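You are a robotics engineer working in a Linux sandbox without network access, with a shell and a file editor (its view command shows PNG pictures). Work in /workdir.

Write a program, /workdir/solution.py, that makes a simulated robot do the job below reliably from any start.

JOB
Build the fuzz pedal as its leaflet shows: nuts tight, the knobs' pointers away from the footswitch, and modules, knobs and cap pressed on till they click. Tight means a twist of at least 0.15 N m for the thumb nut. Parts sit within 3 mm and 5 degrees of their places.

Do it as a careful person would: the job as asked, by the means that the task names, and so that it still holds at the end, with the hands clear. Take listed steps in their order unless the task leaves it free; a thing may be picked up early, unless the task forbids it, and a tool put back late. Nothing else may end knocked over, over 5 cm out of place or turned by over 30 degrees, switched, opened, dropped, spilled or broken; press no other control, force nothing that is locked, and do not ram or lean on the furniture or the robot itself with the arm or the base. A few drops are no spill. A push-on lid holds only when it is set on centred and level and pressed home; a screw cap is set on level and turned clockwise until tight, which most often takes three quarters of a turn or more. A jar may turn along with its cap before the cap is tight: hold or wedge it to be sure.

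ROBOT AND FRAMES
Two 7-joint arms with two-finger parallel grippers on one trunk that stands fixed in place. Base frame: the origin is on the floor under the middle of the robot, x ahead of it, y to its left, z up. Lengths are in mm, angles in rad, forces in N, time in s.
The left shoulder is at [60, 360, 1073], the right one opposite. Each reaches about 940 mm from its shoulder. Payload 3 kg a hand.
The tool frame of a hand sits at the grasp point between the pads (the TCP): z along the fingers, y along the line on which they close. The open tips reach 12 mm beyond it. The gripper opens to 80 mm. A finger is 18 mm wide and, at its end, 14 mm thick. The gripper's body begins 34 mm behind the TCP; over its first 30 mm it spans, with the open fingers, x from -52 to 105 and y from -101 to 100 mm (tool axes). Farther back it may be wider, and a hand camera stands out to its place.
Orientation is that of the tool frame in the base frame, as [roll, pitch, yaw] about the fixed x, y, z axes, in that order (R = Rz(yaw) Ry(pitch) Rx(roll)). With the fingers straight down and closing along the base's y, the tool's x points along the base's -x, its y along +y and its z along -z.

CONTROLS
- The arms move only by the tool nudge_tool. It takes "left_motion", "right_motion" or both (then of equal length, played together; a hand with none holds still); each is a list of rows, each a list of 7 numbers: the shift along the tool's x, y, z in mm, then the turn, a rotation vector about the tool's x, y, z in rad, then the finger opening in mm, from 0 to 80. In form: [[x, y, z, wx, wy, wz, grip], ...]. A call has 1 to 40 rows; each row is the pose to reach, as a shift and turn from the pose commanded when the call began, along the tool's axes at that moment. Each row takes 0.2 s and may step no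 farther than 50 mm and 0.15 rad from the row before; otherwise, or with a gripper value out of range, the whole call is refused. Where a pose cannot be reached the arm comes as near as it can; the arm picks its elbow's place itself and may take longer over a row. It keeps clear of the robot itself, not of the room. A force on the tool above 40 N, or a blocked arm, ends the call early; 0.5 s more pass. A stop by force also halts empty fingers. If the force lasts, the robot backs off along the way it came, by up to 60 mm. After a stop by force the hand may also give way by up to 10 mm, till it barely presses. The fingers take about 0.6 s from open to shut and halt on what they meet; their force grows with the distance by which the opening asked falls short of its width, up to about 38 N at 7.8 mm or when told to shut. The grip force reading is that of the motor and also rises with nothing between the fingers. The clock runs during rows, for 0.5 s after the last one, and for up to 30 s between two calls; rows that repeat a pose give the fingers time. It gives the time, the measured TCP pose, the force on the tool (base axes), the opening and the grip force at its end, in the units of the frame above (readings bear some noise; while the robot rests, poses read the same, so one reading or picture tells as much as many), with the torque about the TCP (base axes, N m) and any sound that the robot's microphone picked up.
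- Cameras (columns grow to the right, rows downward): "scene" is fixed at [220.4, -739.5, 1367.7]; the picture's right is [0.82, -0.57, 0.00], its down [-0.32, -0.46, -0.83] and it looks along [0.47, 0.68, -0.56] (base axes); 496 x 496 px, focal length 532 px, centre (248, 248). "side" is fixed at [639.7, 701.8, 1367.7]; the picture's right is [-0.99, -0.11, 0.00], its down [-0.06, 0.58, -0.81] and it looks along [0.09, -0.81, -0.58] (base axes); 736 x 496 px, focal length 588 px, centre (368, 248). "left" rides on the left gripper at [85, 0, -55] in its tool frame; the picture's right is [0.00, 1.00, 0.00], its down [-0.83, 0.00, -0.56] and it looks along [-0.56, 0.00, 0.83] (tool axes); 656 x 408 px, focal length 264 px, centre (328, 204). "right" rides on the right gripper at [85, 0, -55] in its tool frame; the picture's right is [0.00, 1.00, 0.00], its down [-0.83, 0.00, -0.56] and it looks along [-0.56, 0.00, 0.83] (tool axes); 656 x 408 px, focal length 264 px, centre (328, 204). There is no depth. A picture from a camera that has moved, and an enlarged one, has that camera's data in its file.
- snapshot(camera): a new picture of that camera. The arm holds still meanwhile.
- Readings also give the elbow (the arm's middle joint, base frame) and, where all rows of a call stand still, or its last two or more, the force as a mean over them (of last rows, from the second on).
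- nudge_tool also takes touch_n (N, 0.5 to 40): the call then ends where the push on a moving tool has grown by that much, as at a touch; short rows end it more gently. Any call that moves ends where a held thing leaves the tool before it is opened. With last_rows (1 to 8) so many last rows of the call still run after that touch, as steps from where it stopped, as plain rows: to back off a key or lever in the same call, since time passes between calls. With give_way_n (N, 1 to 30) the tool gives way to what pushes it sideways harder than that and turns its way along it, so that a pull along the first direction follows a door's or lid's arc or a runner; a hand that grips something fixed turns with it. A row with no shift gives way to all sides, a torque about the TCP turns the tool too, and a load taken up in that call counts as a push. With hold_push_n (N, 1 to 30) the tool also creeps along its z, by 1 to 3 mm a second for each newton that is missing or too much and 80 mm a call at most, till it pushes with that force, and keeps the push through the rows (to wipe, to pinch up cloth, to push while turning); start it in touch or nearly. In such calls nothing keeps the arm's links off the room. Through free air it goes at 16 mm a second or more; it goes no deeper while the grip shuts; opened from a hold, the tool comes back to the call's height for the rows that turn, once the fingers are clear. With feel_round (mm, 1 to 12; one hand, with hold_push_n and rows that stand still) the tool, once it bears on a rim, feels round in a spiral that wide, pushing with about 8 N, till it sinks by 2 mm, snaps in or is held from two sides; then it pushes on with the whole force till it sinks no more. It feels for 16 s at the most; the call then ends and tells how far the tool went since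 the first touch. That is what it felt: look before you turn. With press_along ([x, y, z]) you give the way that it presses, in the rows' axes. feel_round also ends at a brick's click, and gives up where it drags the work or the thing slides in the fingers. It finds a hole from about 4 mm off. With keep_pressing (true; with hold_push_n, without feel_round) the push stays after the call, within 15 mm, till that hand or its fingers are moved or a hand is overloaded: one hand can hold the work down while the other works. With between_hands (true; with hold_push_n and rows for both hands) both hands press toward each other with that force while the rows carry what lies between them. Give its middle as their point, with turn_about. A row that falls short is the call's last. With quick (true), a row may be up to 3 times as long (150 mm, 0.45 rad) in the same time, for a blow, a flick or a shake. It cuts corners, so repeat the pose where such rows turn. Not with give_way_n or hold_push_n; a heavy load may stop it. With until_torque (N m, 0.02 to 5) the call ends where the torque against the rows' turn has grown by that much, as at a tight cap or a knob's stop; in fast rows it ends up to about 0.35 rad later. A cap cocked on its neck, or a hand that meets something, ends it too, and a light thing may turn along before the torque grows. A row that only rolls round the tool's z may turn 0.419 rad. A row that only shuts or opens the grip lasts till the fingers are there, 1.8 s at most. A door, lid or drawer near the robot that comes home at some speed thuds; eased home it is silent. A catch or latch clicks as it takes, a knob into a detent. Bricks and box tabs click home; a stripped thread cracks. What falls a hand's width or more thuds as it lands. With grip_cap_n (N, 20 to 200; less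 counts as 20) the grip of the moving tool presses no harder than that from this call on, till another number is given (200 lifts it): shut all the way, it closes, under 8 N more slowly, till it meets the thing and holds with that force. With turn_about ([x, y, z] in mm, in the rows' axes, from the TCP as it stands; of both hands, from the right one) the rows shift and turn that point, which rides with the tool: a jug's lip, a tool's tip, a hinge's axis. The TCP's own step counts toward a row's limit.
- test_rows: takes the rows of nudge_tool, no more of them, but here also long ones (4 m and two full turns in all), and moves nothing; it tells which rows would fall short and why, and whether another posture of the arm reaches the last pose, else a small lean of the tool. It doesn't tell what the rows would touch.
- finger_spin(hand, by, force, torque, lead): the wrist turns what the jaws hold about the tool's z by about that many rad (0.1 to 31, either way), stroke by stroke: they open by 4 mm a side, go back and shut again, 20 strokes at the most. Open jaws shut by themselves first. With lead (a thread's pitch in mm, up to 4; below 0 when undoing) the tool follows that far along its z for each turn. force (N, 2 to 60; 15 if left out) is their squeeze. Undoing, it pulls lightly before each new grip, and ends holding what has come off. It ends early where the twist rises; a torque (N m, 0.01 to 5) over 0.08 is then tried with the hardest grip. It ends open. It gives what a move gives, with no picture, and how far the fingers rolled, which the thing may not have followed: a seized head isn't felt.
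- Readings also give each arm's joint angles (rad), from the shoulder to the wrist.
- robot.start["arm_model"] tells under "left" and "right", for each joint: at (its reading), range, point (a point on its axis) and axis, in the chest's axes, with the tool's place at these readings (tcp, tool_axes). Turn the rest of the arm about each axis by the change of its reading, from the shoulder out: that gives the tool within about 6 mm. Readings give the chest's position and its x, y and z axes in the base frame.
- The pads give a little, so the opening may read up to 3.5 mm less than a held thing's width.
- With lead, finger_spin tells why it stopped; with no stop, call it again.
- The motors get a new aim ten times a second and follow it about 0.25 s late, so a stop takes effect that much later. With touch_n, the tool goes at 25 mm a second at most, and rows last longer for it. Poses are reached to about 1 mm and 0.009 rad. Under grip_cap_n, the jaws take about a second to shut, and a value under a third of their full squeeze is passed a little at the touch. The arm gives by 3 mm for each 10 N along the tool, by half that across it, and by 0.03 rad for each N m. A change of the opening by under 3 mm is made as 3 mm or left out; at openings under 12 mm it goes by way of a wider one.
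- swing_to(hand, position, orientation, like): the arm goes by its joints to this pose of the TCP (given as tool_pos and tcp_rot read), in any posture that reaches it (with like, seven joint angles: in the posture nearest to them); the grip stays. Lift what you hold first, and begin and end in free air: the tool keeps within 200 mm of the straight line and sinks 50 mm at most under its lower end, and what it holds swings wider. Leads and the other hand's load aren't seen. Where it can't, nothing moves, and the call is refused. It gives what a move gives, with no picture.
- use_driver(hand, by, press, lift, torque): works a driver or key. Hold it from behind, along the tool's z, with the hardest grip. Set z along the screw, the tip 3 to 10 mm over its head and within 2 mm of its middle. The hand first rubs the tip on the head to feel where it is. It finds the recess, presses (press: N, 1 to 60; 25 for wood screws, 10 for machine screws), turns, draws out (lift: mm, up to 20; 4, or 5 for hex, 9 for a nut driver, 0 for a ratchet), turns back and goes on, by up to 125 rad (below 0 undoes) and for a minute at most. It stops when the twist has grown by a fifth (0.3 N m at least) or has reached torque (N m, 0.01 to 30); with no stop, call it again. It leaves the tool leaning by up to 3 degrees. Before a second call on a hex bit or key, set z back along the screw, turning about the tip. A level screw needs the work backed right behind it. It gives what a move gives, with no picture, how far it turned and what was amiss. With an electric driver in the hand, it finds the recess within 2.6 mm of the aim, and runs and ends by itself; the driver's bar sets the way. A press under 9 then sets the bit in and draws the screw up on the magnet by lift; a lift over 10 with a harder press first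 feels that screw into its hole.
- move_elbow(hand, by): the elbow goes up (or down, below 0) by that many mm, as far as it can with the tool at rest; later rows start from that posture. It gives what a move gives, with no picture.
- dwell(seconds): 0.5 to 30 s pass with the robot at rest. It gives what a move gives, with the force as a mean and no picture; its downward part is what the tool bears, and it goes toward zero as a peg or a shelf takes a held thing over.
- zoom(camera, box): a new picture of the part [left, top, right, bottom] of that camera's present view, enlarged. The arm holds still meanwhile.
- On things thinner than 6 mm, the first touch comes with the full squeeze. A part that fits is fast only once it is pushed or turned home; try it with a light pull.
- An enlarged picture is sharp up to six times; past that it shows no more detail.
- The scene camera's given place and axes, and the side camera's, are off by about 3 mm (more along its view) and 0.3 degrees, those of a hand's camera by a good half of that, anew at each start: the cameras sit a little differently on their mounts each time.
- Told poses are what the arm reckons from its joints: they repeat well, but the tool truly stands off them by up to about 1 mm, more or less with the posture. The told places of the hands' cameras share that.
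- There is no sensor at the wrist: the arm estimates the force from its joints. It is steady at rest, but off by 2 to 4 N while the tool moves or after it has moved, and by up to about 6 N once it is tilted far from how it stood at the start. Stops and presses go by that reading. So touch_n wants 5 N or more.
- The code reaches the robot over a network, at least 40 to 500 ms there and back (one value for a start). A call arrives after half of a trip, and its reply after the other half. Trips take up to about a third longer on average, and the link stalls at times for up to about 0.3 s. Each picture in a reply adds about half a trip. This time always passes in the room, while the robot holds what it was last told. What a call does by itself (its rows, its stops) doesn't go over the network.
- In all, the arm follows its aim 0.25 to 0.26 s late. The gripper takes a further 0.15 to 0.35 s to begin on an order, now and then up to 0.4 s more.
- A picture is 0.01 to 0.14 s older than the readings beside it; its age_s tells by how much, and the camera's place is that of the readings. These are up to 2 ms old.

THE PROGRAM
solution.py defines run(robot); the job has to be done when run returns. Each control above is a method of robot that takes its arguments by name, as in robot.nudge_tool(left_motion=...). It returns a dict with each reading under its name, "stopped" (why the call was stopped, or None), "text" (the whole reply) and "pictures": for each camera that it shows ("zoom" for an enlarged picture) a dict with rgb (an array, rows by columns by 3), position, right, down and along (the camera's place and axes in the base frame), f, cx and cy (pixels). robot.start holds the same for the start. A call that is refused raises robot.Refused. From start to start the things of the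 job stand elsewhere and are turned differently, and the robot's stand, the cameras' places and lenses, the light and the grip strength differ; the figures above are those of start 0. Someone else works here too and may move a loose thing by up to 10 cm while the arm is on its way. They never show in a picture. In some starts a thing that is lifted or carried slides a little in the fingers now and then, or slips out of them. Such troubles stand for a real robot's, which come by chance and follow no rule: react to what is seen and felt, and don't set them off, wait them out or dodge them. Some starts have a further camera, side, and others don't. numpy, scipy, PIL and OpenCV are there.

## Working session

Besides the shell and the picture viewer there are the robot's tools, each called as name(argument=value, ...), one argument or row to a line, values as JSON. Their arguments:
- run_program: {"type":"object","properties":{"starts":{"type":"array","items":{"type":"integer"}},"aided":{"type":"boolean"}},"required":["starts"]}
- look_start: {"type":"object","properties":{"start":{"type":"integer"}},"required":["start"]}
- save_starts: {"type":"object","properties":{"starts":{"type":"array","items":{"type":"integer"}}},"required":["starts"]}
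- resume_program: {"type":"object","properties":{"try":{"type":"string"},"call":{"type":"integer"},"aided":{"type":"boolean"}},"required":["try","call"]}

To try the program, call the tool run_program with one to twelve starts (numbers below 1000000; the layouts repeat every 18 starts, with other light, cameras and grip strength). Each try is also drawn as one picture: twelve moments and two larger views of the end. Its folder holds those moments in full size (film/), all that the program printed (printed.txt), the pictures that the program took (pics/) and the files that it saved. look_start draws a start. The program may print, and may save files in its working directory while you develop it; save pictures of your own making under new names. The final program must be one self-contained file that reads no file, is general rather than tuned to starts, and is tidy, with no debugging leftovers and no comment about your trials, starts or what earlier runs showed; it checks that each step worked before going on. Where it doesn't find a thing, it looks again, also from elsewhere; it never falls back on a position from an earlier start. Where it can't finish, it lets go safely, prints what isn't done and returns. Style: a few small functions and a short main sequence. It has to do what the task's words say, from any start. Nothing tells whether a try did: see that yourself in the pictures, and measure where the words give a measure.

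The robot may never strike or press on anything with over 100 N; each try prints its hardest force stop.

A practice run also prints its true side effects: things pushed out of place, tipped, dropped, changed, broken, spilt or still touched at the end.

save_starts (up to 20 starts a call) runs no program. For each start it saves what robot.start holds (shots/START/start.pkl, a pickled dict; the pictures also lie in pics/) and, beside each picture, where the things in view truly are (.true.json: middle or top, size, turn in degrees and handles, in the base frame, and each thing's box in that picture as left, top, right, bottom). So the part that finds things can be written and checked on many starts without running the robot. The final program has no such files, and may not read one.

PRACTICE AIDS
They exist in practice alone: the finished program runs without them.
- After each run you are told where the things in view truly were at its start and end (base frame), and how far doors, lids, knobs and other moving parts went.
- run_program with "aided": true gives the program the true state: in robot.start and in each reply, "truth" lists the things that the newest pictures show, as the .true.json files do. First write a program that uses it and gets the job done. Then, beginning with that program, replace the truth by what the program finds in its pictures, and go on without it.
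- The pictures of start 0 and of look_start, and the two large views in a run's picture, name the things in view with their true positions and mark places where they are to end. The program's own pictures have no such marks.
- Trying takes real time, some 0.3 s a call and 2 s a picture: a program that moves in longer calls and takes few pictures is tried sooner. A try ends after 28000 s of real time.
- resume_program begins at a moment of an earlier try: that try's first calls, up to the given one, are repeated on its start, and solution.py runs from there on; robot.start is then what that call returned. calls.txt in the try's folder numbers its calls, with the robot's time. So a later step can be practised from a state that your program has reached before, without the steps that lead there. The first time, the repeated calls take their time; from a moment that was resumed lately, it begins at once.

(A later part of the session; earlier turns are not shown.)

```bash
cd /workdir && cat src/c_view.py src/d_arm.py
```

```text
# ---------------------------------------------------------------- pictures

class View:
    """A picture with its camera's pose and whatever stands in front of it."""

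    def __init__(self, rgb, f, centre, pose, grey, screens=()):
        self.rgb, self.f, self.centre, self.pose, self.grey = rgb, f, np.array(centre), pose, grey
        self.eye, self.size, self.screens = pose[:3, 3], np.array(rgb.shape[1::-1]), list(screens)
        red, green, blue = cv2.split(np.log(rgb.astype(np.float32) + 20))
        tones = cv2.merge([(red + green + blue) * 0.2, red - green, (red + green) / 2 - blue])
        self.tones = cv2.GaussianBlur(tones, (0, 0), 0.8)

    def project(self, points):
        local = (points - self.eye) @ self.pose[:3, :3]
        return self.centre + self.f * local[..., :2] / np.maximum(local[..., 2:], 1.0)

    def scale(self, point):
        """Pixels per millimetre at a point."""
        return self.f / max((point - self.eye) @ self.pose[:3, 2], 1.0)

    def ground(self, pixels, height):
        """Where the rays through pixels meet the level plane at a height."""
        slope = (np.asarray(pixels, float) - self.centre) / self.f
        rays = slope @ self.pose[:3, :2].T + self.pose[:3, 2]
        return self.eye + rays * (height - self.eye[2]) / np.minimum(rays[..., 2:], -1e-3)

    def window(self, point, half, grain):
        """The square that reaches half around a point, at one pixel for each grain millimetres."""
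        factor, side = 1 / (grain * self.scale(point)), 2 * int(half / grain) + 1
        shift = side // 2 - factor * self.project(point)
        smooth = cv2.GaussianBlur(self.rgb, (0, 0), max(0.4 / factor, 0.3))
        rgb = cv2.warpAffine(smooth, np.c_[factor * np.eye(2), shift], (side, side), borderMode=cv2.BORDER_REPLICATE)
        return View(rgb, self.f * factor, self.centre * factor + shift, self.pose, self.grey, self.screens)

    def shows(self, points, margin=3):
        pixels = self.project(points)
        seen = ((pixels > margin) & (pixels < self.size - 1 - margin)).all(axis=1)
        for shape, pose in self.screens:
            seen[seen] = ~shape.hides(pose, points[seen], self.eye)
        return seen

    def colours(self, grain):
        """Masks of the kit's colours, judged against the grey of the mat."""
        smooth = cv2.GaussianBlur(self.rgb.astype(np.float32), (0, 0), 1.0)
        red, green, blue = cv2.split(np.log((smooth + 8) / (self.grey + 8)))
        redness, yellowness, light = red - green, green - blue, (red + green + blue) / 3
        coarse = cv2.resize(light, None, fx=grain / 6, fy=grain / 6, interpolation=cv2.INTER_AREA)
        light = light - cv2.resize(ndimage.median_filter(coarse, 9), light.shape[::-1])
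        neutral = (np.abs(redness) < 0.23) & (np.abs(yellowness + 0.08) < 0.25)
        return {"orange": (redness > 0.48) & (redness < 0.92) & (yellowness < 0.8), "red": redness > 0.8,
                "yellow": (yellowness > 0.7) & (redness > 0) & (redness < 0.55),
                "green": (redness < -0.14) & (yellowness > 0.15), "blue": (yellowness < -0.14) & (redness < 0.2),
                "pale": neutral & (light > 0.2), "dark": neutral & (light < -0.1), 
                "grey": np.hypot(redness, yellowness) < 0.12}

    def contours(self, shape, pose, gap=0.0):
        """Visible edge points of a shape, their pixels, the normals there and their sharpness."""
        points, along, sharp = shape.contours(pose, self.eye, gap)
        seen = self.shows(points)
        pixels = self.project(points[seen])
        tangent = unit(self.project(points[seen] + 0.1 * along[seen]) - pixels)
        return points[seen], pixels, tangent[:, ::-1] * (1, -1), sharp[seen]

    def edge_offsets(self, pixels, normals, reach):
        """For each pixel, how far along its normal the likeliest edge lies, and its contrast."""
        steps = np.arange(-np.ceil(reach) - 2, np.ceil(reach) + 2.1, 0.5)
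        profile = 0
        for aside in (-1.5, 0.0, 1.5):
            middle = pixels + aside * normals[:, ::-1] * (1, -1)
            grid = (middle[:, None] + steps[:, None] * normals[:, None]).astype(np.float32)
            profile += cv2.remap(self.tones, grid, None, cv2.INTER_LINEAR, borderMode=cv2.BORDER_REPLICATE) / 3
        slope = np.linalg.norm(profile[:, 4:] - profile[:, :-4], axis=2)
        before, at, after, steps = slope[:, :-2], slope[:, 1:-1], slope[:, 2:], steps[3:-3]
        merit = np.sqrt(at) * (at >= before) * (at > after) * np.exp(-(steps / reach) ** 2)
        rows, best = np.arange(len(pixels)), merit.argmax(axis=1)
        before, at, after = before[rows, best], at[rows, best], after[rows, best]
        fraction = np.clip((after - before) / (4 * at - 2 * before - 2 * after + 1e-9), -1, 1)
        return steps[best] + 0.5 * fraction, at * (merit[rows, best] > 0)


def fit(shape, pose, views, spread, reach=2.5, axes=np.eye(3)):
    """Moves a shape till its edges lie on those in the views; gives its pose and how well it matches.

    spread tells how far the given pose may be off, in mm along and in rad about the axes."""
    centre, stiffness = apply(pose, shape.middle), 1 / np.square(spread)
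    change, fitted = np.zeros(6), pose
    for reach in np.geomspace(reach, 0.4, 8):
        normal, pull, matched = np.diag(stiffness), -stiffness * change, []
        for view in views:
            scale = view.scale(centre)
            points, pixels, normals, sharp = view.contours(shape, fitted, 2 / scale)
            if len(points) < 8:
                continue
            offsets, contrast = view.edge_offsets(pixels, normals, max(1.5, reach * scale))
            grain, strength = max(0.15, 0.35 / scale), np.clip(contrast / 0.1, 0, 1) ** 2
            weight = strength * np.where(sharp, 1, 0.1) / (1 + (offsets / max(0.6, 0.4 * reach * scale)) ** 2) ** 2
            weight *= 60 / max(len(points), 120) / grain ** 2
            lean = ((pixels - view.centre) * normals).sum(axis=1) / view.f
            across = np.c_[normals, -lean] @ view.pose[:3, :3].T
            rates = np.hstack([across @ axes, np.cross(points - centre, across) @ axes])
            normal = normal + rates.T @ (rates * weight[:, None])
            pull = pull + rates.T @ (weight * offsets / scale)
            matched += list((strength * (np.abs(offsets) < 2 * grain * scale))[sharp])
        change = change + np.linalg.solve(normal, pull)
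        fitted = frame(centre + axes @ change[:3], axes @ change[3:]) @ shifted(pose, -centre)
    return fitted, np.sum(matched) / max(len(matched), 20)


def best_fit(shape, guesses, *details):
    return max((fit(shape, guess, *details) for guess in guesses), key=lambda result: result[1])


class Search:
    """Slides poses of a shape over a view, by span at most, and rates them by edges and colours."""

    def __init__(self, shape, view, middle, span):
        self.shape, self.grain = shape, max(0.7, shape.radius / 45)
        self.view = view.window(middle, 1.15 * shape.radius + span + 4 * self.grain, self.grain)
        self.slide = int(span / self.grain)
        slopes = [cv2.Sobel(self.view.tones, cv2.CV_32F, *way, ksize=3) / 4 for way in ((1, 0), (0, 1))]
        maps = self.view.colours(self.grain)
        for way, angle in enumerate(np.arange(8) * np.pi / 8):
            slope = np.linalg.norm(slopes[0] * np.cos(angle) + slopes[1] * np.sin(angle), axis=2)
            maps[way] = slope / (slope + 0.1)
        self.maps = {name: np.pad(values.astype(np.float32), self.slide) for name, values in maps.items()}

    def mean(self, names, pixels):
        side, spots = 2 * self.slide + 1, np.clip(pixels.round().astype(int), 0, self.view.size - 1)
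        return sum(self.maps[name][v:v + side, u:u + side] for name, (u, v) in zip(names, spots)) / max(len(names), 8)

    def rate(self, pose):
        """The best rating of a pose, and the pose slid to where it earns that."""
        view, centre = self.view, apply(pose, self.shape.middle)
        _, pixels, normals, sharp = view.contours(self.shape, pose, 2.5 * self.grain)
        ways = np.round(np.arctan2(normals[sharp, 1], normals[sharp, 0]) * 8 / np.pi).astype(int) % 8
        colours, patches = zip(*self.shape.patches)
        rating = self.mean(ways, pixels[sharp]) + 0.6 * self.mean(colours, view.project(apply(pose, patches)))
        shift = np.array(np.unravel_index(rating.argmax(), rating.shape))[::-1] - self.slide
        return rating.max(), shifted(pose, view.ground(view.project(centre) + shift, centre[2]) - centre)

    def best(self, poses):
        return max(map(self.rate, poses), key=lambda entry: entry[0])

    def climb(self, rating, pose):
        """Tilts, turns and raises a pose for as long as its rating grows."""
        for step in np.array([3, 3, 1.5, 1.5, 1.5, 1.5, 1]) * self.grain:
            centre = apply(pose, self.shape.middle)
            turns = [frame(centre, axis * step / self.shape.radius * 1.5) @ shifted(pose, -centre)
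                     for axis in np.vstack([np.eye(3), -np.eye(3)])]
            raised = [shifted(pose, way * step * unit(self.view.eye - centre)) for way in (-2, 2)]
            rating, pose = self.best([pose] + turns + (raised if self.shape.radius > 20 else []))
        return rating, pose


# ---------------------------------------------------------------- the hands

class Trouble(Exception):
    """A step did not go as planned."""


TIP, PLAY = 12.0, 6.0
DOWN = frame(turn=(0, np.pi, 0))
MOUNT = frame((85, 0, -55), (0, -np.radians(34.25), 0)) @ level((0, 0, 0), np.pi / 2)
# Edges of the two fingers that the hand's camera sees, in the tool frame with the jaws shut.
FINGER_CORNERS = np.array([
    [(9, -13.9, 9.17), (9, -8.86, 9.55), (9, -8.95, -6.07), (9, -14.05, -6.07),
     (9, -15.43, -6.2), (10, -21.48, -16.81), (9, -7.27, -6.46), (-9, -7.27, -6.5)],
    [(9, 14.22, 9.33), (9, 9.09, 9.59), (9, 9.23, -6.18), (9, 14.31, -6.19),
     (9, 15.65, -6.01), (10, 21.51, -16.39), (9, 7.39, -6.57), (-9, 7.37, -6.57)]])
FINGER_EDGES = [(0, 1), (1, 2), (3, 0), (4, 5), (6, 7)]


def finger_solids():
    rings = [[(-x, 0, z), (x, 0, z), (x, y, z), (-x, y, z)]
             for x, y, z in ((11, 26, -34), (10, 21.5, -17), (9.2, 14.5, -5), (9.2, 14.2, TIP))]
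    return [Solid(low, high, None) for low, high in zip(rings, rings[1:])]


FINGER = Shape(finger_solids())
PALM = Shape([box((-32, 32), (-101, 101), (-64, -34), None), box((-52, -32), (-25, 25), (-70, -46), None),
              box((60, 105), (-15, 15), (-80, -36), None)])


def finger_poses(gap):
    return [spin @ frame((0, gap / 2, 0)) for spin in spins(2)]


def finger_points(gap):
    return np.vstack([apply(pose, FINGER.filling) for pose in finger_poses(gap)])


class FingerEdges:
    """The fingers' sharp edges at an opening, in the form that fit takes."""
    middle = np.zeros(3)

    def __init__(self, gap):
        corners = FINGER_CORNERS + np.array([[(0, -gap / 2, 0)], [(0, gap / 2, 0)]])
        start, end = (corners[:, ends].reshape(-1, 3) for ends in np.transpose(FINGER_EDGES))
        shares = np.linspace(0.2, 0.8, 12)
        self.points = np.vstack([start + share * (end - start) for share in shares])
        self.along = np.vstack([unit(end - start)] * len(shares))

    def contours(self, pose, eye, gap):
        return apply(pose, self.points), self.along @ pose[:3, :3].T, np.ones(len(self.points), bool)


def hand_pose(place, yaw=0.0, tilt=(0, 0, 0)):
    """Fingers down, turned by yaw and then tilted by a rotation vector."""
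    return frame(place, tilt) @ level((0, 0, 0), yaw) @ DOWN


def tilt_of(hand):
    axis = np.cross(-UP, hand[:3, 2])
    return unit(axis) * np.arctan2(np.linalg.norm(axis), -hand[2, 2])


def wrapped(angle):
    return (angle + np.pi) % (2 * np.pi) - np.pi


class Arm:
    """One arm with its gripper and camera. Its poses are reckoned from the camera's told place."""

    def __init__(self, robot, name):
        self.robot, self.name, self.side = robot, name, 1 if name == "left" else -1
        self.shoulder = np.array(robot.start["arm_model"][name]["point"][0]) + robot.start["chest position"]
        self.mount, self.grey, self.opening = MOUNT, np.full(3, 60.0), 80.0
        self.offset, self.twist, self.slack = np.zeros(3), np.zeros(3), frame()
        self.held, self.hold = None, None
        self.focus = robot.start["pictures"][name]["f"]
        self.read(robot.start)

    def read(self, reply):
        turn = Rotation.from_euler("xyz", reply[self.name + "_tcp_rot"]).as_rotvec()
        self.told = frame(reply[self.name + "_tool_pos"], turn)
        self.gap, self.force = reply[self.name + "_finger_gap"], np.array(reply[self.name + "_wrist_force"])
        self.stopped, self.text = reply.get("stopped"), reply.get("text", "")
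        self.reckon()

    def reckon(self):
        self.pose = shifted(turned(self.told, self.twist), self.offset)
        if self.held:
            self.held.pose = self.pose @ self.hold

    def picture(self, box=None):
        """The whole view of the hand's camera, or a box of it enlarged."""
        if box is None:
            picture = self.robot.snapshot(camera=self.name)["pictures"][self.name]
        else:
            picture = self.robot.zoom(camera=self.name, box=[int(edge) for edge in box])["pictures"]["zoom"]
        axes = np.transpose([picture[name] for name in ("right", "down", "along")])
        pose = frame(picture["position"], Rotation.from_matrix(axes).as_rotvec()) @ inverse(MOUNT)
        self.offset, self.twist = pose[:3, 3] - self.told[:3, 3], turn_of(pose @ inverse(self.told))
        self.reckon()
        fingers = [(FINGER, self.pose @ pose) for pose in finger_poses(self.gap)]
        return View(picture["rgb"], picture["f"], (picture["cx"] - 0.5, picture["cy"] - 0.5),
                    self.pose @ self.mount, self.grey, fingers)

    def close_up(self, points, margin):
        """An enlarged picture that holds the points with a margin."""
        local = apply(inverse(self.pose @ self.mount), points)
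        pixels = self.focus * local[:, :2] / np.maximum(local[:, 2:], 30)
        low, high, whole = pixels.min(axis=0), pixels.max(axis=0), np.array([328, 204])
        half = whole * np.clip((((high - low) / 2 + margin * self.focus / local[:, 2].mean()) / whole).max(), 0.17, 1)
        middle = np.clip((low + high) / 2 + whole, half, 2 * whole - half)
        return self.picture([*(middle - half), *(middle + half)])

    def calibrate(self):
        """Finds how the camera really sits, from where it sees the open fingers."""
        view = self.picture((128, 159, 528, 408))
        view.screens = []
        guesses = [self.pose @ frame((x, y, 0)) for x in (0, -2, 2) for y in (0, -1.5, 1.5)]
        seen, _ = best_fit(FingerEdges(self.gap), guesses, [view], [2] * 3 + [0.001] * 3, 2.5)
        self.mount = inverse(seen) @ view.pose

    def heading(self, place):
        return np.arctan2(*(place - self.shoulder)[1::-1])

    def wrist_turn(self, hand):
        """How far the last joint stands from the middle of its range."""
        yaw = yaw_of(frame(turn=-tilt_of(hand)) @ hand @ DOWN)
        return wrapped(yaw - self.heading(hand[:3, 3]) + 0.85 * self.side)

    def effort(self, hand):
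        """How awkward a pose of the hand is; infinite where it is out of reach."""
        place, fingers, tilt = hand[:3, 3], hand[:3, 2], np.linalg.norm(tilt_of(hand))
        back = self.shoulder - place
        stretch = np.linalg.norm(back + 207 * fingers - 88 * unit(back - fingers * (back @ fingers)))
        aside, turn = abs(wrapped(np.arctan2(fingers[1], fingers[0]) - self.heading(place))), abs(self.wrist_turn(hand))
        if stretch > 711 or turn > 2.5 or (tilt > 0.65 and aside > 0.2):
            return np.inf
        return tilt + max(0, stretch - 685) / 100 + 0.1 * max(0, turn - 1.5)

    def path(self, start, goal, step=45.0):
        """Evenly spaced poses from start to goal that keep the last joint within its range."""
        ends = [np.r_[hand[:3, 3], self.wrist_turn(hand) + self.heading(hand[:3, 3]) - 0.85 * self.side, tilt_of(hand)]
                for hand in (start, goal)]
        change = ends[1] - ends[0]
        count = int(max(np.linalg.norm(change[:3]) / step, (abs(change[3]) + np.linalg.norm(change[4:])) / 0.135)) + 1
        return [hand_pose(way[:3], way[3], way[4:]) for way in np.linspace(*ends, count + 1)[1:]]

    def play(self, poses, **options):
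        """Runs through poses. Rows count from the commanded pose, which is off the hand's by some slack."""
        steps = [inverse(self.pose @ self.slack) @ pose for pose in poses]
        rows = [[float(value) for value in (*step[:3, 3], *turn_of(step), self.opening)] for step in steps]
        self.read(self.robot.nudge_tool(**{self.name + "_motion": rows}, **options))
        miss = inverse(self.pose) @ poses[-1]
        followed = not self.stopped and np.linalg.norm(miss[:3, 3]) < 2 and np.linalg.norm(turn_of(miss)) < 0.015
        self.slack = frame(0.7 * miss[:3, 3], 0.7 * turn_of(miss)) if followed else frame()

    def move(self, goal, step=45.0, **options):
        """Moves in a line; gives False where the arm was stopped on the way."""
        for _ in range(12):
            poses = self.path(self.pose, goal, step)
            most = 20 if step > 10 else 38
            self.play(poses + [goal] * 2 if len(poses) <= most else poses[:most], **options)
            if self.stopped or len(poses) <= most:
                break
        return not self.stopped

    def go(self, goal, step=45.0, **options):
        """Moves through free air."""
        if not self.move(goal, step, **options) or np.linalg.norm(self.pose[:3, 3] - goal[:3, 3]) > 12:
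            raise Trouble(f"the {self.name} hand did not get where it was to go")

    def grip(self, opening):
        self.opening = float(opening)
        self.play([self.pose] * 2)
```

```bash
cd /workdir && cat src/e_find.py src/f_plan.py src/g_bench.py src/h_job.py
```

```text
# ---------------------------------------------------------------- finding things

TABLE = 745.0


def mat_grey(view):
    """The colour of the mat, which is the least red of the large things in the middle of the table."""
    points = np.array([(x, y, TABLE) for x in range(590, 920, 10) for y in range(-250, 250, 10)])
    columns, rows = view.project(points[view.shows(points)]).astype(int).T
    colours = cv2.blur(view.rgb, (5, 5))[rows, columns].astype(float)
    warmth = colours[:, 0] / (colours[:, 2] + 1)
    return colours[np.abs(warmth - np.percentile(warmth, 35)) < 0.15].mean(axis=0)


def find_mat(views):
    cells = np.stack(np.meshgrid(np.arange(500, 1000, 2), np.arange(-640, 640, 2), TABLE), axis=-1)[:, :, 0]
    votes = sum(cv2.remap(view.colours(0.6)["grey"] - np.float32(0.25), view.project(cells).astype(np.float32),
                          None, cv2.INTER_NEAREST) for view in views)
    sums = cv2.blur(votes, (173, 368), borderType=cv2.BORDER_CONSTANT)
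    guess = level(cells[np.unravel_index(sums.argmax(), sums.shape)])
    pose, _ = fit(SHAPES["mat"], guess, views, [20, 20, 10, 0.002, 0.002, 0.03], reach=8)
    return Part("mat", level(pose[:3, 3], yaw_of(pose)))


def colour_spots(kind, view, known, height, count):
    """The places in a view where a part's colour is densest, leaving out the known parts."""
    shape, grain = SHAPES[kind], (view.eye[2] - height) / view.f
    mask, size = view.colours(grain)[MAIN_COLOUR[kind]].astype(np.float32), int(shape.radius / grain)
    for part in known:
        for solid in part.shape.bodies:
            outline = cv2.convexHull(view.project(apply(part.pose, solid.corners)).astype(np.int32))
            cv2.fillConvexPoly(mask, outline, 0)
            cv2.polylines(mask, [outline], True, 0, int(6 / grain))
    density, spots = cv2.blur(cv2.blur(mask, (size, size)), (size, size)), []
    while len(spots) < count and density.max() > 0.12:
        pixel = np.array(np.unravel_index(density.argmax(), density.shape))[::-1]
        cv2.circle(density, pixel, int(1.3 * size), 0, -1)
        place = view.ground(pixel, height + shape.middle[2])
        if 540 < place[0] < 980 and abs(place[1]) < 570 and view.shows(place[None])[0]:
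            spots.append(place)
    return spots


def locate(kind, view, middle, span, relief):
    """Looks for a part that rests on the relief within span of a point; gives a rating and its pose."""
    shape = SHAPES[kind]
    ground = np.median(relief.under(middle + shape.filling - shape.middle))
    place = view.ground(view.project(middle), ground + shape.middle[2]) - shape.middle[2] * UP
    search = Search(shape, view, place + shape.middle[2] * UP, span)
    rating, pose = search.best(resting(shape, rest, place) for rest in RESTS[kind])
    uneven = is_uneven(shape, pose, relief)
    if uneven:
        rating, pose = search.climb(rating, pose)
    pose, match = fit(shape, pose, [view], spread_on(uneven), max(2.0, shape.radius / 20))
    return rating + match - 0.25 * uneven, pose


def is_uneven(shape, pose, relief):
    points = apply(pose, shape.filling)
    return np.ptp(relief.under(points, 3)) > 1


def spread_on(uneven):
    return [4, 4, 4, 0.1, 0.1, 0.2] if uneven else [4, 4, 1, 0.007, 0.007, 0.2]


def find_parts(kind, count, views, mat, known):
    """The likeliest parts of a kind in the views, other than the known ones, each with its rating."""
    shape, relief, options, found = SHAPES[kind], Relief(mat, known), [], []
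    for view in views:
        for spot in colour_spots(kind, view, known, mat.pose[2, 3], count + (1 if shape.radius > 20 else 4)):
            if spot[1] * np.sign(view.eye[1]) > -120:
                options.append(locate(kind, view, spot, max(10, 0.45 * shape.radius), relief))
    for rating, pose in sorted(options, key=lambda option: 0.2 * lean_of(option[1]) - option[0]):
        part = Part(kind, pose)
        if all(np.linalg.norm(part.middle - other.middle) > 1.3 * shape.radius for _, other in found):
            found.append((rating, part))
    return found


# ---------------------------------------------------------------- planning

Grasp = namedtuple("Grasp", "pose width cost direct")
Plan = namedtuple("Plan", "cost arm grasp goal")


def grips(point, angles, width, bites, most=-1):
    """Ways to close on a point of a part, at angles to its x axis or (None) along its z axis.

    The fingertips pass the point by one of the bites; most is the tilt for which the pedal leaves room."""
    hands = [frame(point, (np.pi / 2, 0, 0)) if angle is None else hand_pose(point, np.radians(angle - 90))
             for angle in angles]
    return [(hand @ half, width, bites, most) for hand in hands for half in spins(2)]


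ALL_ROUND = range(0, 180, 15)
MODULE_GRIPS = [grip for angle, width, most in ((90, 16, 0), (0, 12.1, -1), (None, 19, -1))
                for grip in grips((0, 0, 9.5), [angle], width, (1.5, 0, -1.5), most)]
GRIPS = {"case": grips((-58.4, 0, 33), [0], 3.2, (6,), 0.3),
         "battery": grips((-1, 0, 13), [90], 26.4, (2,), 0) + grips((0, 0, 13), [0], 48, (5,)),
         "board": grips((*SWITCH, 15), [90], 18, (2,), 0.15) + grips((*SWITCH, 32), ALL_ROUND[::2], 12, (5,))
         + [grip for shaft in SHAFTS for grip in grips((*shaft, 29), ALL_ROUND[::2], 7.7, (7,))],
         "red": MODULE_GRIPS, "yellow": MODULE_GRIPS,
         "lid": grips((2, 0, 14), [0], 10, (7, 4), 0.3) + grips((2, 0, 14), [90], 40, (7, 4), 0.3),
         "nut": grips((0, 0, 8.5), ALL_ROUND[::2], 24.2, (4, 1), 0),
         "knob": grips((0, 0, 8.25), ALL_ROUND, 18.8, (4, 0.5, -2), 0) + grips((0, 0, 8.25), [None], 16.5, (3, 0)),
         "cap": grips((0, 0, 6.6), ALL_ROUND, 24.1, (3, -0.5), 0)}
TILTS = (0, 0.15, -0.15, 0.3, -0.3, 0.42, -0.42, 0.55, -0.55)
STEEPEST = 0.85
# The poses in which a part looks the same, and the lean from which it rights itself when let go.
MODULE_TWINS = spins(2) + [spin @ frame((0, 0, 19), (0, np.pi, 0)) for spin in spins(2)]
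TWINS = {"red": MODULE_TWINS, "yellow": MODULE_TWINS, "nut": spins(12), "cap": spins(12)}
SAFE_LEAN = {"red": 0.31, "yellow": 0.31, "knob": 0.45}


def grasps(part, direct):
    """Poses of the hand on a part, in the part's frame."""
    for square, width, bites, most in GRIPS[part.kind]:
        quarter = min(np.arange(4) * np.pi / 2, key=lambda turn: (part.pose @ square @ frame(turn=(0, turn, 0)))[2, 2])
        for tilt, (rank, bite) in product(TILTS, enumerate(bites)):
            fits = abs(tilt) <= most
            if fits or not direct:
                pose = square @ frame(turn=(0, quarter + tilt, 0)) @ frame((0, 0, bite - TIP))
                if not PALM.nears(apply(inverse(pose), part.shape.corners), 3):
                    yield Grasp(pose, width, 0.15 * rank + 0.5 * abs(tilt) + 0.1 * (width > 30 or most < 0), fits)


def has_room(hand, gap, relief):
    return (relief.clearance(apply(hand, finger_points(gap)), 2) > 0.9
            and relief.clearance(apply(hand, PALM.filling), 6) > 3)


def picks(bench, part, relief, direct=False):
    """The ways to take a part up from where it lies."""
    pose = relief.settle(part)
    for grasp, arm in product(grasps(part, direct), bench.arms):
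        hand = pose @ grasp.pose
        effort = arm.effort(hand)
        if effort < 1.2 and has_room(hand, grasp.width + PLAY, relief):
            turn = np.linalg.norm(turn_of(inverse(arm.pose) @ hand))
            change = 0.1 * min(turn, 1) if arm is bench.active else 0.15
            tight = not has_room(hand, grasp.width + 16, relief)
            yield Plan(effort + grasp.cost + change + 0.3 * tight, arm, grasp, None)


def plan_direct(bench, part, seat):
    """The best way to bring a part to a pose with a single grasp, if there is one."""
    found, relief = [], bench.relief(part)
    for plan, twin in product(picks(bench, part, relief, True), TWINS.get(part.kind, [UPRIGHT])):
        hand = seat @ twin @ plan.grasp.pose
        effort = plan.arm.effort(hand)
        if effort < 0.8 and relief.clearance(apply(hand, PALM.filling), 6) > 2:
            swing = abs(plan.arm.wrist_turn(hand) - plan.arm.wrist_turn(part.pose @ plan.grasp.pose))
            found.append(plan._replace(cost=plan.cost + effort + 0.03 * swing, goal=seat @ twin))
    return min(found, key=lambda plan: plan.cost, default=None)


def stand_ups(bench, part, relief):
    """The picks after which a part can be stood upright, each with the part's upright turn as its goal."""
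    for plan, twin in product(picks(bench, part, relief), MODULE_TWINS[::2] if part.kind in SOCKETS else [UPRIGHT]):
        grasp = twin @ plan.grasp.pose
        lean = np.linalg.norm(tilt_of(grasp)) - STEEPEST
        if lean < SAFE_LEAN.get(part.kind, 0) and (lean < -0.2 or grasp[2, 0] > 0):
            yield plan._replace(cost=plan.cost + 3 * max(0, lean), goal=twin)


def is_ready(bench, part, relief):
    """Whether a part can be taken just as it has to be held over the pedal."""
    return any(plan.cost < 0.6 and (plan.grasp.pose[2, 2] < -0.9 or part.kind in SOCKETS and plan.grasp.pose[2, 2] > 0.9)
               for plan in picks(bench, part, relief, True))


def free_spots(bench, part, arm, relief):
    """Places on the bare mat with room for a part and the fingers round it, the handiest first."""
    grid = np.stack(np.meshgrid(np.arange(-150, 151, 15), np.arange(-345, 346, 15), 0), axis=-1).reshape(-1, 3)
    spots = apply(bench.mat.pose, grid)
    spots = spots[relief.under(spots, int(min(part.shape.radius + 16, 40))) < spots[:, 2] + 1]
    stretch = np.linalg.norm((spots - arm.shoulder)[:, :2], axis=1)
    return spots[np.argsort(np.linalg.norm(spots - part.middle, axis=1) + 3 * (stretch - 700).clip(0))]


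def let_down(shape, pose, grasp):
    """A part as near to a resting pose as the hand can put it."""
    tilt, ground = tilt_of(pose @ grasp), apply(pose, shape.corners)[:, 2].min()
    leaning = turned(pose, unit(tilt) * min(0, STEEPEST - np.linalg.norm(tilt)))
    return resting(shape, leaning, np.r_[apply(pose, shape.middle)[:2], ground])


def find_room(bench, part, plan, relief, count, suits):
    """The plan with a free spot for its goal, where the part lies so that it suits, if there is such a spot."""
    arm, grasp = plan.arm, plan.grasp.pose
    tilt, turn = tilt_of(plan.goal @ grasp), arm.wrist_turn(part.pose @ grasp)
    yaws = np.pi - yaw_of(frame(turn=-tilt) @ plan.goal @ grasp @ DOWN) + np.arange(12) * np.pi / 6
    for spot in free_spots(bench, part, arm, relief)[:count]:
        goals = [resting(part.shape, level((0, 0, 0), arm.heading(spot) + yaw) @ plan.goal, spot)
                 for yaw in yaws[:1 if np.linalg.norm(tilt) > 0.65 else 12]]
        for goal in sorted(goals, key=lambda goal: abs(arm.wrist_turn(goal @ grasp) - turn)):
            hand = let_down(part.shape, goal, grasp) @ grasp
            if (arm.effort(hand) < 1.2 and np.abs(relief.under(apply(goal, part.shape.filling), 6) - spot[2]).max() < 1
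                    and has_room(hand, plan.grasp.width + PLAY, relief) and suits(bench, Part(part.kind, goal), relief)):
                return plan._replace(goal=goal)
    return None


def plan_aside(bench, part):
    """The best way to put a part on a free spot: ready to be mounted or, failing that, ready to be stood up."""
    now, later = bench.relief(part), bench.relief(part, also=bench.reserved)
    shifts = (plan._replace(goal=part.pose) for plan in picks(bench, part, now))
    for plans, suits in ((stand_ups(bench, part, now), is_ready), (shifts, lambda *state: any(stand_ups(*state)))):
        plans = sorted(plans, key=lambda plan: plan.cost)[:12]
        for count, plan in product((25, 150), plans):
            if found := find_room(bench, part, plan, later, count, suits):
                return found
    return None


def finished_pedal(pose):
    return [Part("case", pose)] + [Part(kind, pose @ level(place)) for kind, seat in SEATS.items() for place in seat.places]


def route_to(case, goal):
    """Copies of the case along its way to a goal."""
    turn = turn_of(inverse(case.pose) @ goal)
    return [Part("case", shifted(case.pose @ frame(turn=share * turn), share * (goal - case.pose)[:3, 3]))
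            for share in np.linspace(0.1, 1, 7)]


def in_the_way(bench, route):
    swept = Relief(bench.mat, route)
    return [part for part in bench.loose()
            if swept.under(apply(part.pose, part.shape.filling), 8).max() > bench.mat.pose[2, 3] + 20]


def plan_route(bench):
    """The way of the case to where both hands reach all of it from above, with the least to clear."""
    case = bench.first("case")
    routes = [route_to(case, level((x, y, case.pose[2, 3]))) for x in (690, 675) for y in (0, 12, -12, 24, -24)]
    return min(routes, key=lambda route: sum(part.shape.radius + 20 for part in in_the_way(bench, route)))


def to_clear(bench, route):
    """The parts in the way of the case, and those that the pedal would hem in at its end."""
    pedal, parts = finished_pedal(route[-1].pose), in_the_way(bench, route)
    for part in bench.loose():
        if part not in parts and np.linalg.norm(part.middle - pedal[0].middle) < 200:
            relief = Relief(bench.mat, pedal + [other for other in bench.loose() if other is not part])
            if not any(plan.cost < 1.1 for plan in stand_ups(bench, part, relief)):
                parts.append(part)
    return parts


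# ---------------------------------------------------------------- moving things

class Bench:
    """The two arms and what is known of the things on the table."""

    def __init__(self, robot):
        self.arms = [Arm(robot, "left"), Arm(robot, "right")]
        self.mat, self.parts, self.reserved, self.active = None, [], [], None

    def first(self, kind):
        return next(part for part in self.parts if part.kind == kind)

    def loose(self):
        return [part for part in self.parts if not part.mounted]

    def relief(self, without=None, also=()):
        return Relief(self.mat, [part for part in [*self.parts, *also] if part is not without])

    def shift_pedal(self, member, pose):
        change = pose @ inverse(member.pose)
        for part in self.parts:
            if part.mounted:
                part.pose = change @ part.pose

    def screen(self, view, part):
        """The view, with everything but one part as things that may hide it."""
        view = copy(view)
        view.screens = view.screens + [(other.shape, other.pose) for other in self.parts if other is not part]
        return view

    def overview(self, arm):
        """A sharp picture of the hand's half of the table from straight above."""
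        arm.opening = 80.0
        arm.go(shifted(arm.pose, max(0, 950 - arm.pose[2, 3]) * UP))
        arm.go(hand_pose((640, 240 * arm.side, 1060), np.pi, (0, -0.6, 0)))
        if self.mat is None:
            arm.calibrate()
        whole = arm.picture()
        boxes = [(left, top, left + 246, top + 153) for top in (27, 180) for left in (82, 328)]
        tiles = [arm.picture(box) for box in boxes]
        evened = [tile.rgb * (whole.rgb[top:bottom, left:right].mean(axis=(0, 1)) / tile.rgb.mean(axis=(0, 1)))
                  for tile, (left, top, right, bottom) in zip(tiles, boxes)]
        rgb = np.vstack([np.hstack(evened[:2]), np.hstack(evened[2:])]).clip(0, 255).astype(np.uint8)
        view = View(rgb, tiles[0].f, tiles[0].centre, whole.pose, arm.grey, whole.screens)
        arm.grey = view.grey = mat_grey(view)
        return view

    def survey(self):
        """Finds the pedal and all loose parts anew."""
        views = [self.overview(arm) for arm in sorted(self.arms, key=lambda arm: arm is not self.active)]
        self.active, self.mat = None, self.mat or find_mat(views)
        self.parts = [part for part in self.parts if part.mounted]
        for kind in dict.fromkeys(KIT):
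            missing = KIT.count(kind) - sum(part.kind == kind for part in self.parts)
            if missing:
                self.parts += [part for _, part in find_parts(kind, missing, views, self.mat, self.parts)[:missing]]
        self.first("case").mounted = True

    def engage(self, arm):
        """Makes room for one arm by drawing the other back."""
        if arm is not self.active:
            self.park(next(other for other in self.arms if other is not arm))
            self.active = arm

    def park(self, arm):
        arm.go(shifted(arm.pose, max(0, 900 - arm.pose[2, 3]) * UP))
        arm.go(hand_pose((540, 430 * arm.side, 1000), -1.2 * arm.side))

    def travel(self, arm, goal):
        """Goes up, across and down to a pose, no higher than the things on the way call for."""
        self.engage(arm)
        points = [PALM.filling, finger_points(max(arm.opening, arm.gap))]
        points = np.vstack(points + ([apply(arm.hold, arm.held.shape.filling)] if arm.held else []))
        relief = self.relief(arm.held)
        needed = max(pose[2, 3] + 8 - relief.clearance(apply(pose, points), 8)
                     for pose in [arm.pose] + arm.path(arm.pose, goal, 10))
        if arm.pose[2, 3] < needed:
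            arm.go(shifted(arm.pose, (needed - arm.pose[2, 3]) * UP), 15 if arm.held else 30)
        arm.go(shifted(goal, max(0, needed - goal[2, 3]) * UP))

    def look(self, arm, part):
        """Finds a part near where it was, from the hand's present place; gives the picture."""
        view = self.screen(arm.close_up(apply(part.pose, part.shape.corners), 12), part)
        rating, pose = locate(part.kind, view, part.middle, 12, self.relief(part))
        if rating < 1.0:
            raise Trouble(f"the {part.kind} is not where it was")
        part.pose = pose
        return view

    def approach(self, part, planner):
        """Brings a hand over a part and plans anew with what it sees there."""
        plan = planner()
        for _ in range(3):
            arm = plan.arm
            arm.opening = plan.grasp.width + PLAY
            self.travel(arm, shifted(part.pose @ plan.grasp.pose, 65 * UP))
            view = self.look(arm, part)
            plan = planner()
            if plan.arm is arm and np.linalg.norm(turn_of(inverse(arm.pose) @ part.pose @ plan.grasp.pose)) < 0.5:
                return plan, view
        raise Trouble(f"no steady way to take the {part.kind}")

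    def take(self, part, planner):
        """Grips a part; gives the plan that goes with the grip."""
        plan, high = self.approach(part, planner)
        arm, grasp = plan.arm, plan.grasp
        arm.opening = grasp.width + PLAY
        self.travel(arm, shifted(part.pose @ grasp.pose, 45 * UP))
        arm.go(shifted(part.pose @ grasp.pose, 20 * UP), 8, touch_n=10)
        low = self.screen(arm.close_up(apply(part.pose, part.shape.corners), 6), part)
        spread = spread_on(is_uneven(part.shape, part.pose, self.relief(part)))
        part.pose, match = fit(part.shape, part.pose, [high, low], spread, 1.5)
        arm.go(shifted(part.pose @ grasp.pose, 12 * UP), 4, touch_n=8)
        arm.go(part.pose @ grasp.pose, 3, touch_n=8)
        arm.grip(0)
        if not -4 < arm.gap - grasp.width < 2:
            raise Trouble(f"the fingers missed the {part.kind}")
        arm.held, arm.hold = part, inverse(grasp.pose)
        return plan

    def release(self, arm, by=8.0):
        arm.held = None
        arm.grip(min(80, arm.gap + by))
        arm.move(shifted(arm.pose, 25 * UP), 8)

    def set_aside(self, part):
        plan = self.take(part, lambda: required(plan_aside(self, part), part))
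        arm = plan.arm
        hand = let_down(part.shape, plan.goal, inverse(arm.hold)) @ inverse(arm.hold)
        self.travel(arm, shifted(hand, 12 * UP))
        arm.move(shifted(hand, 10 * UP))
        arm.move(shifted(hand, 3 * UP), 3, touch_n=9) and arm.move(shifted(hand, -3 * UP), 1, touch_n=7)
        self.release(arm)
        part.pose = plan.goal


def required(plan, part):
    if plan is None:
        raise Trouble(f"no way to take the {part.kind}")
    return plan


# ---------------------------------------------------------------- the job

AROUND = np.array([(0, 0, 0), (1, 0, 0), (-1, 0, 0), (0, 1, 0), (0, -1, 0)])


def see_held(arm):
    """Measures how the part sits in the fingers."""
    part = arm.held
    view = arm.close_up(apply(part.pose, part.shape.corners), 6)
    guesses = [shifted(part.pose, 2 * way @ arm.pose[:3, ::2].T) for way in AROUND[:, :2]]
    pose, match = best_fit(part.shape, guesses, [view], [1, 0.3, 1, 0.01, 0.04, 0.02], 2.0, arm.pose[:3, :3])
    arm.hold = inverse(arm.pose) @ pose
    arm.reckon()
    return match


def see_pedal(bench, arm, member, points, doubt):
    """Measures where the pedal stands, by a member of it in a picture round some points."""
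    view = bench.screen(arm.close_up(points, 20), member)
    guesses = [level(member.pose[:3, 3] + doubt * way, yaw_of(member.pose)) for way in AROUND]
    pose, match = best_fit(member.shape, guesses, [view], [doubt, doubt, 0.5 * doubt, 0.002, 0.002, 0.01 * doubt], 1.5)
    bench.shift_pedal(member, pose)
    return match


def line_up(bench, kind, place):
    owner_kind, _, entry = SEATS[kind]
    owner = bench.first(owner_kind)
    part = next(part for part in bench.loose() if part.kind == kind)
    seat = level(np.subtract(place, SEATS["board"].places[0] if owner_kind == "board" else 0))
    while plan_direct(bench, part, owner.pose @ seat) is None:
        bench.set_aside(part)
    plan = bench.take(part, lambda: required(plan_direct(bench, part, owner.pose @ seat), part))
    arm, seat = plan.arm, inverse(owner.pose) @ plan.goal
    see_held(arm)

    def hand(height):
        return shifted(owner.pose @ seat @ inverse(arm.hold), height * UP)

    high = max(entry + 12, 50 - place[2])
    bench.travel(arm, hand(high))
    see_held(arm)
    anchor = bench.first("lid") if bench.first("lid").mounted else owner
    see_pedal(bench, arm, anchor, apply(anchor.pose, anchor.shape.corners), 2)
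    arm.go(hand(high))
    arm.go(hand(entry + 6), 4, touch_n=8)
    see_pedal(bench, arm, owner, apply(owner.pose @ seat, part.shape.corners * (1.5 if kind == "battery" else 1)), 0.8)
    arm.go(hand(entry + 2), 2, touch_n=8)
    return arm, part, owner, hand
```

```bash
cd /workdir && cat lib.py hooks.py solution.py; ls runs cp; ls start0/pics; cat t_plan.py
```

```text
import glob,pickle,sys,time
for _f in sorted(glob.glob('/workdir/src/[a-h]_*.py')): exec(compile(open(_f).read(),_f,'exec'))
np.set_printoptions(precision=2, suppress=True, linewidth=170)
# development only: logging, overlays, checkpoints
import os
from PIL import Image
np.set_printoptions(precision=2, suppress=True, linewidth=200)
CALLS=[0]; MADE=[0]; LIMIT=[150]; NOW=[0.0]; PIC=[0]; LAST={}
class Spy:
    def __init__(s,r): s.r=r; s.start=r.start; s.Refused=r.Refused
    def __getattr__(s,n):
        f=getattr(s.r,n)
        def g(**k):
            CALLS[0]+=1; MADE[0]+=1
            if MADE[0]>LIMIT[0]: raise SystemExit('call limit')
            out=f(**k); NOW[0]=out.get('time_s',NOW[0]); LAST['r']=out; return out
        return g
def ptxt(p): return f'{p[:3,3]} yaw {np.degrees(yaw_of(p)):.1f} lean {np.degrees(lean_of(p)):.1f}'
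def extra(text): return ' | '.join(l for l in text.split('\n') if l and not l.startswith(('time_s','left_','right_','chest','stops so far','left joints allow','right joints allow')))
def say(*a): print(f'[{CALLS[0]} {NOW[0]:.0f}s]',*a,file=open('log.txt','a'))
_play=Arm.play
def play(s,poses,**k):
    _play(s,poses,**k); g=poses[-1]
    say('   ',s.name[0],len(poses),s.pose[:3,3],'e',s.pose[:3,3]-g[:3,3],(turn_of(s.pose@inverse(g))*1000).round(),'F',s.force,'g',s.opening,s.gap,k or '',extra(s.text).replace('the force on the tool changed by as much as was asked','TOUCH').replace('the commanded pose now lies on the row','')[:400])
Arm.play=play
def overlay(view,shape,pose,k=1.0):
    im=cv2.resize(view.rgb,None,fx=k,fy=k,interpolation=cv2.INTER_CUBIC)
    _,px,n,sharp=view.contours(shape,pose,4/view.scale(apply(pose,shape.middle)))
    for p,s in zip(px,sharp): cv2.circle(im,tuple(int(round(x)) for x in ((p+0.5)*k-0.5)*16),12,(0,255,255) if s else (255,0,255),-1,cv2.LINE_AA,4)
    return im
_fit=fit; INNER=[0]
def note(shape,pose,views,out,m):
    if views[-1].rgb.shape[1]<=656:
        name=next((n for n,s in SHAPES.items() if s is shape),'fingers'); PIC[0]+=1; os.makedirs('o',exist_ok=True)
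        Image.fromarray(overlay(views[-1],shape,out)).save(f'o/{CALLS[0]:04d}_{name}_{PIC[0]%10}.jpg',quality=88)
        say('  fit',name,len(views),f'm {m:.2f}',ptxt(out),'d',apply(out,shape.middle)-apply(pose,shape.middle),np.degrees(turn_of(out@inverse(pose))))
def fit(shape,pose,views,*a,**k):
    out,m=_fit(shape,pose,views,*a,**k)
    if not INNER[0]: note(shape,pose,views,out,m)
    return out,m
_best_fit=best_fit
def best_fit(shape,guesses,views,*a,**k):
    guesses=list(guesses); INNER[0]+=1
    try: out,m=_best_fit(shape,guesses,views,*a,**k)
    finally: INNER[0]-=1
    note(shape,guesses[0],views,out,m); return out,m
Bench.fit_hook=None
_survey=Bench.survey
def survey(s,*a,**k):
    _survey(s,*a,**k); say('SURVEY mat',ptxt(s.mat.pose))
    for p in s.parts: say('  ',p.kind,p.middle,f'yaw {np.degrees(yaw_of(p.pose)):.1f} lean {np.degrees(lean_of(p.pose)):.1f}')
Bench.survey=survey
def checkpoint(b,tag):
    st=dict(calls=CALLS[0],mat=b.mat.pose,parts=[{k:v for k,v in p.__dict__.items() if k!='shape'} for p in b.parts],route=[(p.kind,p.pose) for p in b.reserved],active=b.active and b.active.name,
            more={k:v for k,v in b.__dict__.items() if k not in('arms','mat','parts','reserved','active','robot')},
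            arms=[{k:(b.parts.index(v) if k=='held' and v else v) for k,v in a.__dict__.items() if k!='robot'} for a in b.arms])
    os.makedirs('/workdir/cp',exist_ok=True); a=b.arms[0]
    pickle.dump(st,open(f'/workdir/cp/{tag}_{CALLS[0]}_{NOW[0]:.1f}.pkl','wb')); say('CHECKPOINT',tag)
def restore(robot):
    t=robot.start.get('time_s',0)
    if not t: return None
    fs=sorted([f for f in glob.glob('/workdir/cp/*.pkl') if -0.15<t-float(f.rsplit('_',1)[1][:-4])<1.5],key=os.path.getmtime); st=pickle.load(open(fs[-1],'rb')); CALLS[0]=st['calls']; NOW[0]=t
    b=Bench.__new__(Bench); b.__dict__.update(st['more']); b.robot=robot; b.mat=Part('mat',st['mat']); b.parts=[]
    for d in st['parts']: p=Part(d['kind'],d['pose']); p.__dict__.update(d); b.parts.append(p)
    b.reserved=[Part(*p) for p in st['route']]; b.arms=[]
    for d in st['arms']:
        a=Arm.__new__(Arm); a.__dict__.update(d); a.robot=robot; a.held=None if d['held'] is None else b.parts[d['held']]; b.arms.append(a)
    b.active=next((a for a in b.arms if a.name==st['active']),None); say('RESTORED',fs[-1]); return b
def truth_now(robot,*names):
    for t in LAST['r'].get('truth',[]) or []:
        if any(n in t['name'] for n in names): say('   truth',t['name'],t['centre'],t['yaw'],t.get('tilt'),t.get('foot_top_z'))
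exec(open('/workdir/lib.py').read()); exec(open('/workdir/hooks.py').read())
def settle(b,arm,part,owner,by):
    b.release(arm,by); arm.go(shifted(arm.pose,20*UP)); part.mounted=True
    see_pedal(b,arm,owner,apply(owner.pose,owner.shape.corners),1.5); v=b.screen(arm.close_up(apply(part.pose,part.shape.corners),8),part)
    part.pose,m=best_fit(part.shape,[shifted(part.pose,w) for w in AROUND],[v],[2,2,2,.02,.02,.05]); say('REL',ptxt(inverse(owner.pose)@part.pose))
    truth_now(0,'module'); checkpoint(b,part.kind)
def run(robot):
    global stand_ups
    robot=Spy(robot); b=restore(robot); L,R=b.arms; LIMIT[0]=110
    b.first('battery').pose=b.first('case').pose@level(SEATS['battery'][1][0]); b.reserved=finished_pedal(b.first('case').pose)
    y=b.first('yellow'); say('T',LAST)
    _su=stand_ups
    def stand_ups(b,p,r): return (q for q in _su(b,p,r) if abs(p.pose[2,2])>.9 or q.goal[2,2]*p.pose[:3,2]@(-.53,-.85,0)>0)
    red=b.first('red')
    for yaw in (58,-122):
        L.opening=60; b.travel(L,hand_pose(red.middle+30*UP,np.radians(yaw)+np.pi)); Image.fromarray(L.close_up(apply(red.pose,red.shape.corners),3).rgb).save(f'end{yaw}.png'); say('CAM',(L.pose@L.mount)[:3,3]-red.middle)
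    say([t for t in LAST['r'].get('truth',[]) if 'red' in t['name']])
    say(plan_aside(b,red).goal)
    for kind in ('red',):
        arm,part,owner,hand=line_up(b,kind,SEATS[kind][1][0]); checkpoint(b,kind+'over'); truth_now(0,'module')
        arm.move(hand(-1),.5,touch_n=6); say('LEFT',arm.pose[:3,3]-hand(0)[:3,3]); say(arm.text)
        for i in range(9):
            arm.slack=frame(); arm.play([arm.pose@frame((0,0,1))]*2); say('LEFT',arm.pose[:3,3]-hand(0)[:3,3])
            if 'click' in arm.text or arm.force[2]>28: break
        say(arm.text,list(LAST['r'])); arm.slack=frame(); arm.play([arm.pose@frame((0,0,-0.25*arm.force[2]))]*2)
        settle(b,arm,part,owner,4)
cp:
battery_100_164.3.pkl
battery_97_161.1.pkl
board_122_198.9.pkl
board_124_205.9.pkl
cleared_57_100.0.pkl
dragged_71_122.9.pkl
red_169_286.6.pkl
red_195_323.2.pkl
redover_158_266.0.pkl
redover_179_303.3.pkl
yellow_232_399.4.pkl
yellowover_221_379.4.pkl

runs:
002_start0
003_start0
004_start0
005_start0
006_start0
007_start0
007_start6
007_start7
008_start26
009_start18
009_start19
009_start20
009_start21
009_start22
009_start23
009_start24
009_start25
009_start26
010_start27
010_start28
010_start29
010_start30
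010_start31
010_start32
010_start33
010_start34
010_start35
011_start2
012_start2
013_start2
014_start2
015_start2
016_start2
017_start2
018_start2
000_left.json
000_left.png
000_right.json
000_right.png
000_scene.json
000_scene.png
000_side.json
000_side.png
exec(open('/workdir/lib.py').read())
import os
class R: pass
def why(b,p):
    rel=b.relief(p); pose=rel.settle(p); print('WHY',p.kind,p.middle,'axis',p.pose[:3,2],'x',p.pose[:3,0],'settle',(pose-p.pose)[2,3]); rows=[]
    for g in grasps(p):
        h=pose@g.pose; t=tilt_of(h)
        rows.append((g.width,*t[:2],min(a.effort(h) for a in b.arms),rel.clearance(apply(h,finger_points(g.width+8)),2),rel.clearance(apply(h,PALM.filling),6)))
    rows=np.array(rows); n=np.linalg.norm(rows[:,1:3],axis=1); rows=rows[(n<.7)&((n>.35)|(p.kind not in SOCKETS))]
    print(np.unique(rows.round(1),axis=0)[:24])
for n in map(int,sys.argv[1:]):
    r=R(); r.start=pickle.load(open(f'shots/{n%18}/start.pkl','rb')); b=Bench(r); t0=time.time()
    m,ps=pickle.load(open(f'v/found{n%18}.pkl','rb')); b.mat=Part('mat',m); b.parts=[Part(k,p) for k,p in ps]; case=b.first('case'); case.mounted=True
    if n>=18:
        rng=np.random.default_rng(n)
        for p in rng.choice(b.loose(),5,replace=False):
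            rel=b.relief(p)
            for _ in range(50):
                q=turned(shifted(p.pose,np.r_[rng.uniform(-70,70,2),0]),rng.uniform(-1,1)*UP); h=rel.under(apply(q,p.shape.filling),6)
                if np.abs(h-m[2,3]).max()<1 and (lean_of(q)<.03 or p.kind in SOCKETS): p.pose=resting(p.shape,q,np.r_[apply(q,p.shape.middle)[:2],m[2,3]]); break
    route=plan_route(b); b.reserved=route+finished_pedal(route[-1].pose); line=f'L{n} {route[-1].pose[:2,3]}'
    def aside(p):
        global line
        t=time.time(); pl=plan_aside(b,p); t=time.time()-t
        if pl is None:
            if os.environ.get('WHY'): why(b,p)
            line+=f' !!{p.kind}{p.middle.round()} picks={len(list(picks(b,p,b.relief(p))))} lean {np.degrees(lean_of(p.pose)):.0f}'; return
        line+=f' >{p.kind}({pl.arm.name[0]} {np.linalg.norm(tilt_of(p.pose@pl.grasp.pose)):.2f} d{np.linalg.norm((pl.goal-p.pose)[:2,3]):.0f}'+(' SHIFT' if abs(pl.goal[2,2])<.9 else '')+(f' {t:.0f}s' if t>2 else '')+')'
        p.pose=pl.goal; return True
    for p in to_clear(b,route): aside(p)
    pl=plan_direct(b,case,route[-1].pose); line+=' | case '+(pl.arm.name[0] if pl else '!!'); case.pose=route[-1].pose; b.reserved=finished_pedal(case.pose)
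    for kind,seat_ in SEATS.items():
        for s in seat_.places:
            p=[q for q in b.loose() if q.kind==kind][0]; seat=case.pose@level(s); pl=plan_direct(b,p,seat)
            for _ in range(2):
                if pl is None and aside(p): pl=plan_direct(b,p,seat)
            if pl is None: line+=f' !!!{kind}'
            elif pl.cost>.8: line+=f' {kind}:{pl.cost:.1f}'
            p.pose=seat; p.mounted=True
    print(line,f'{time.time()-t0:.0f}s',flush=True)
```

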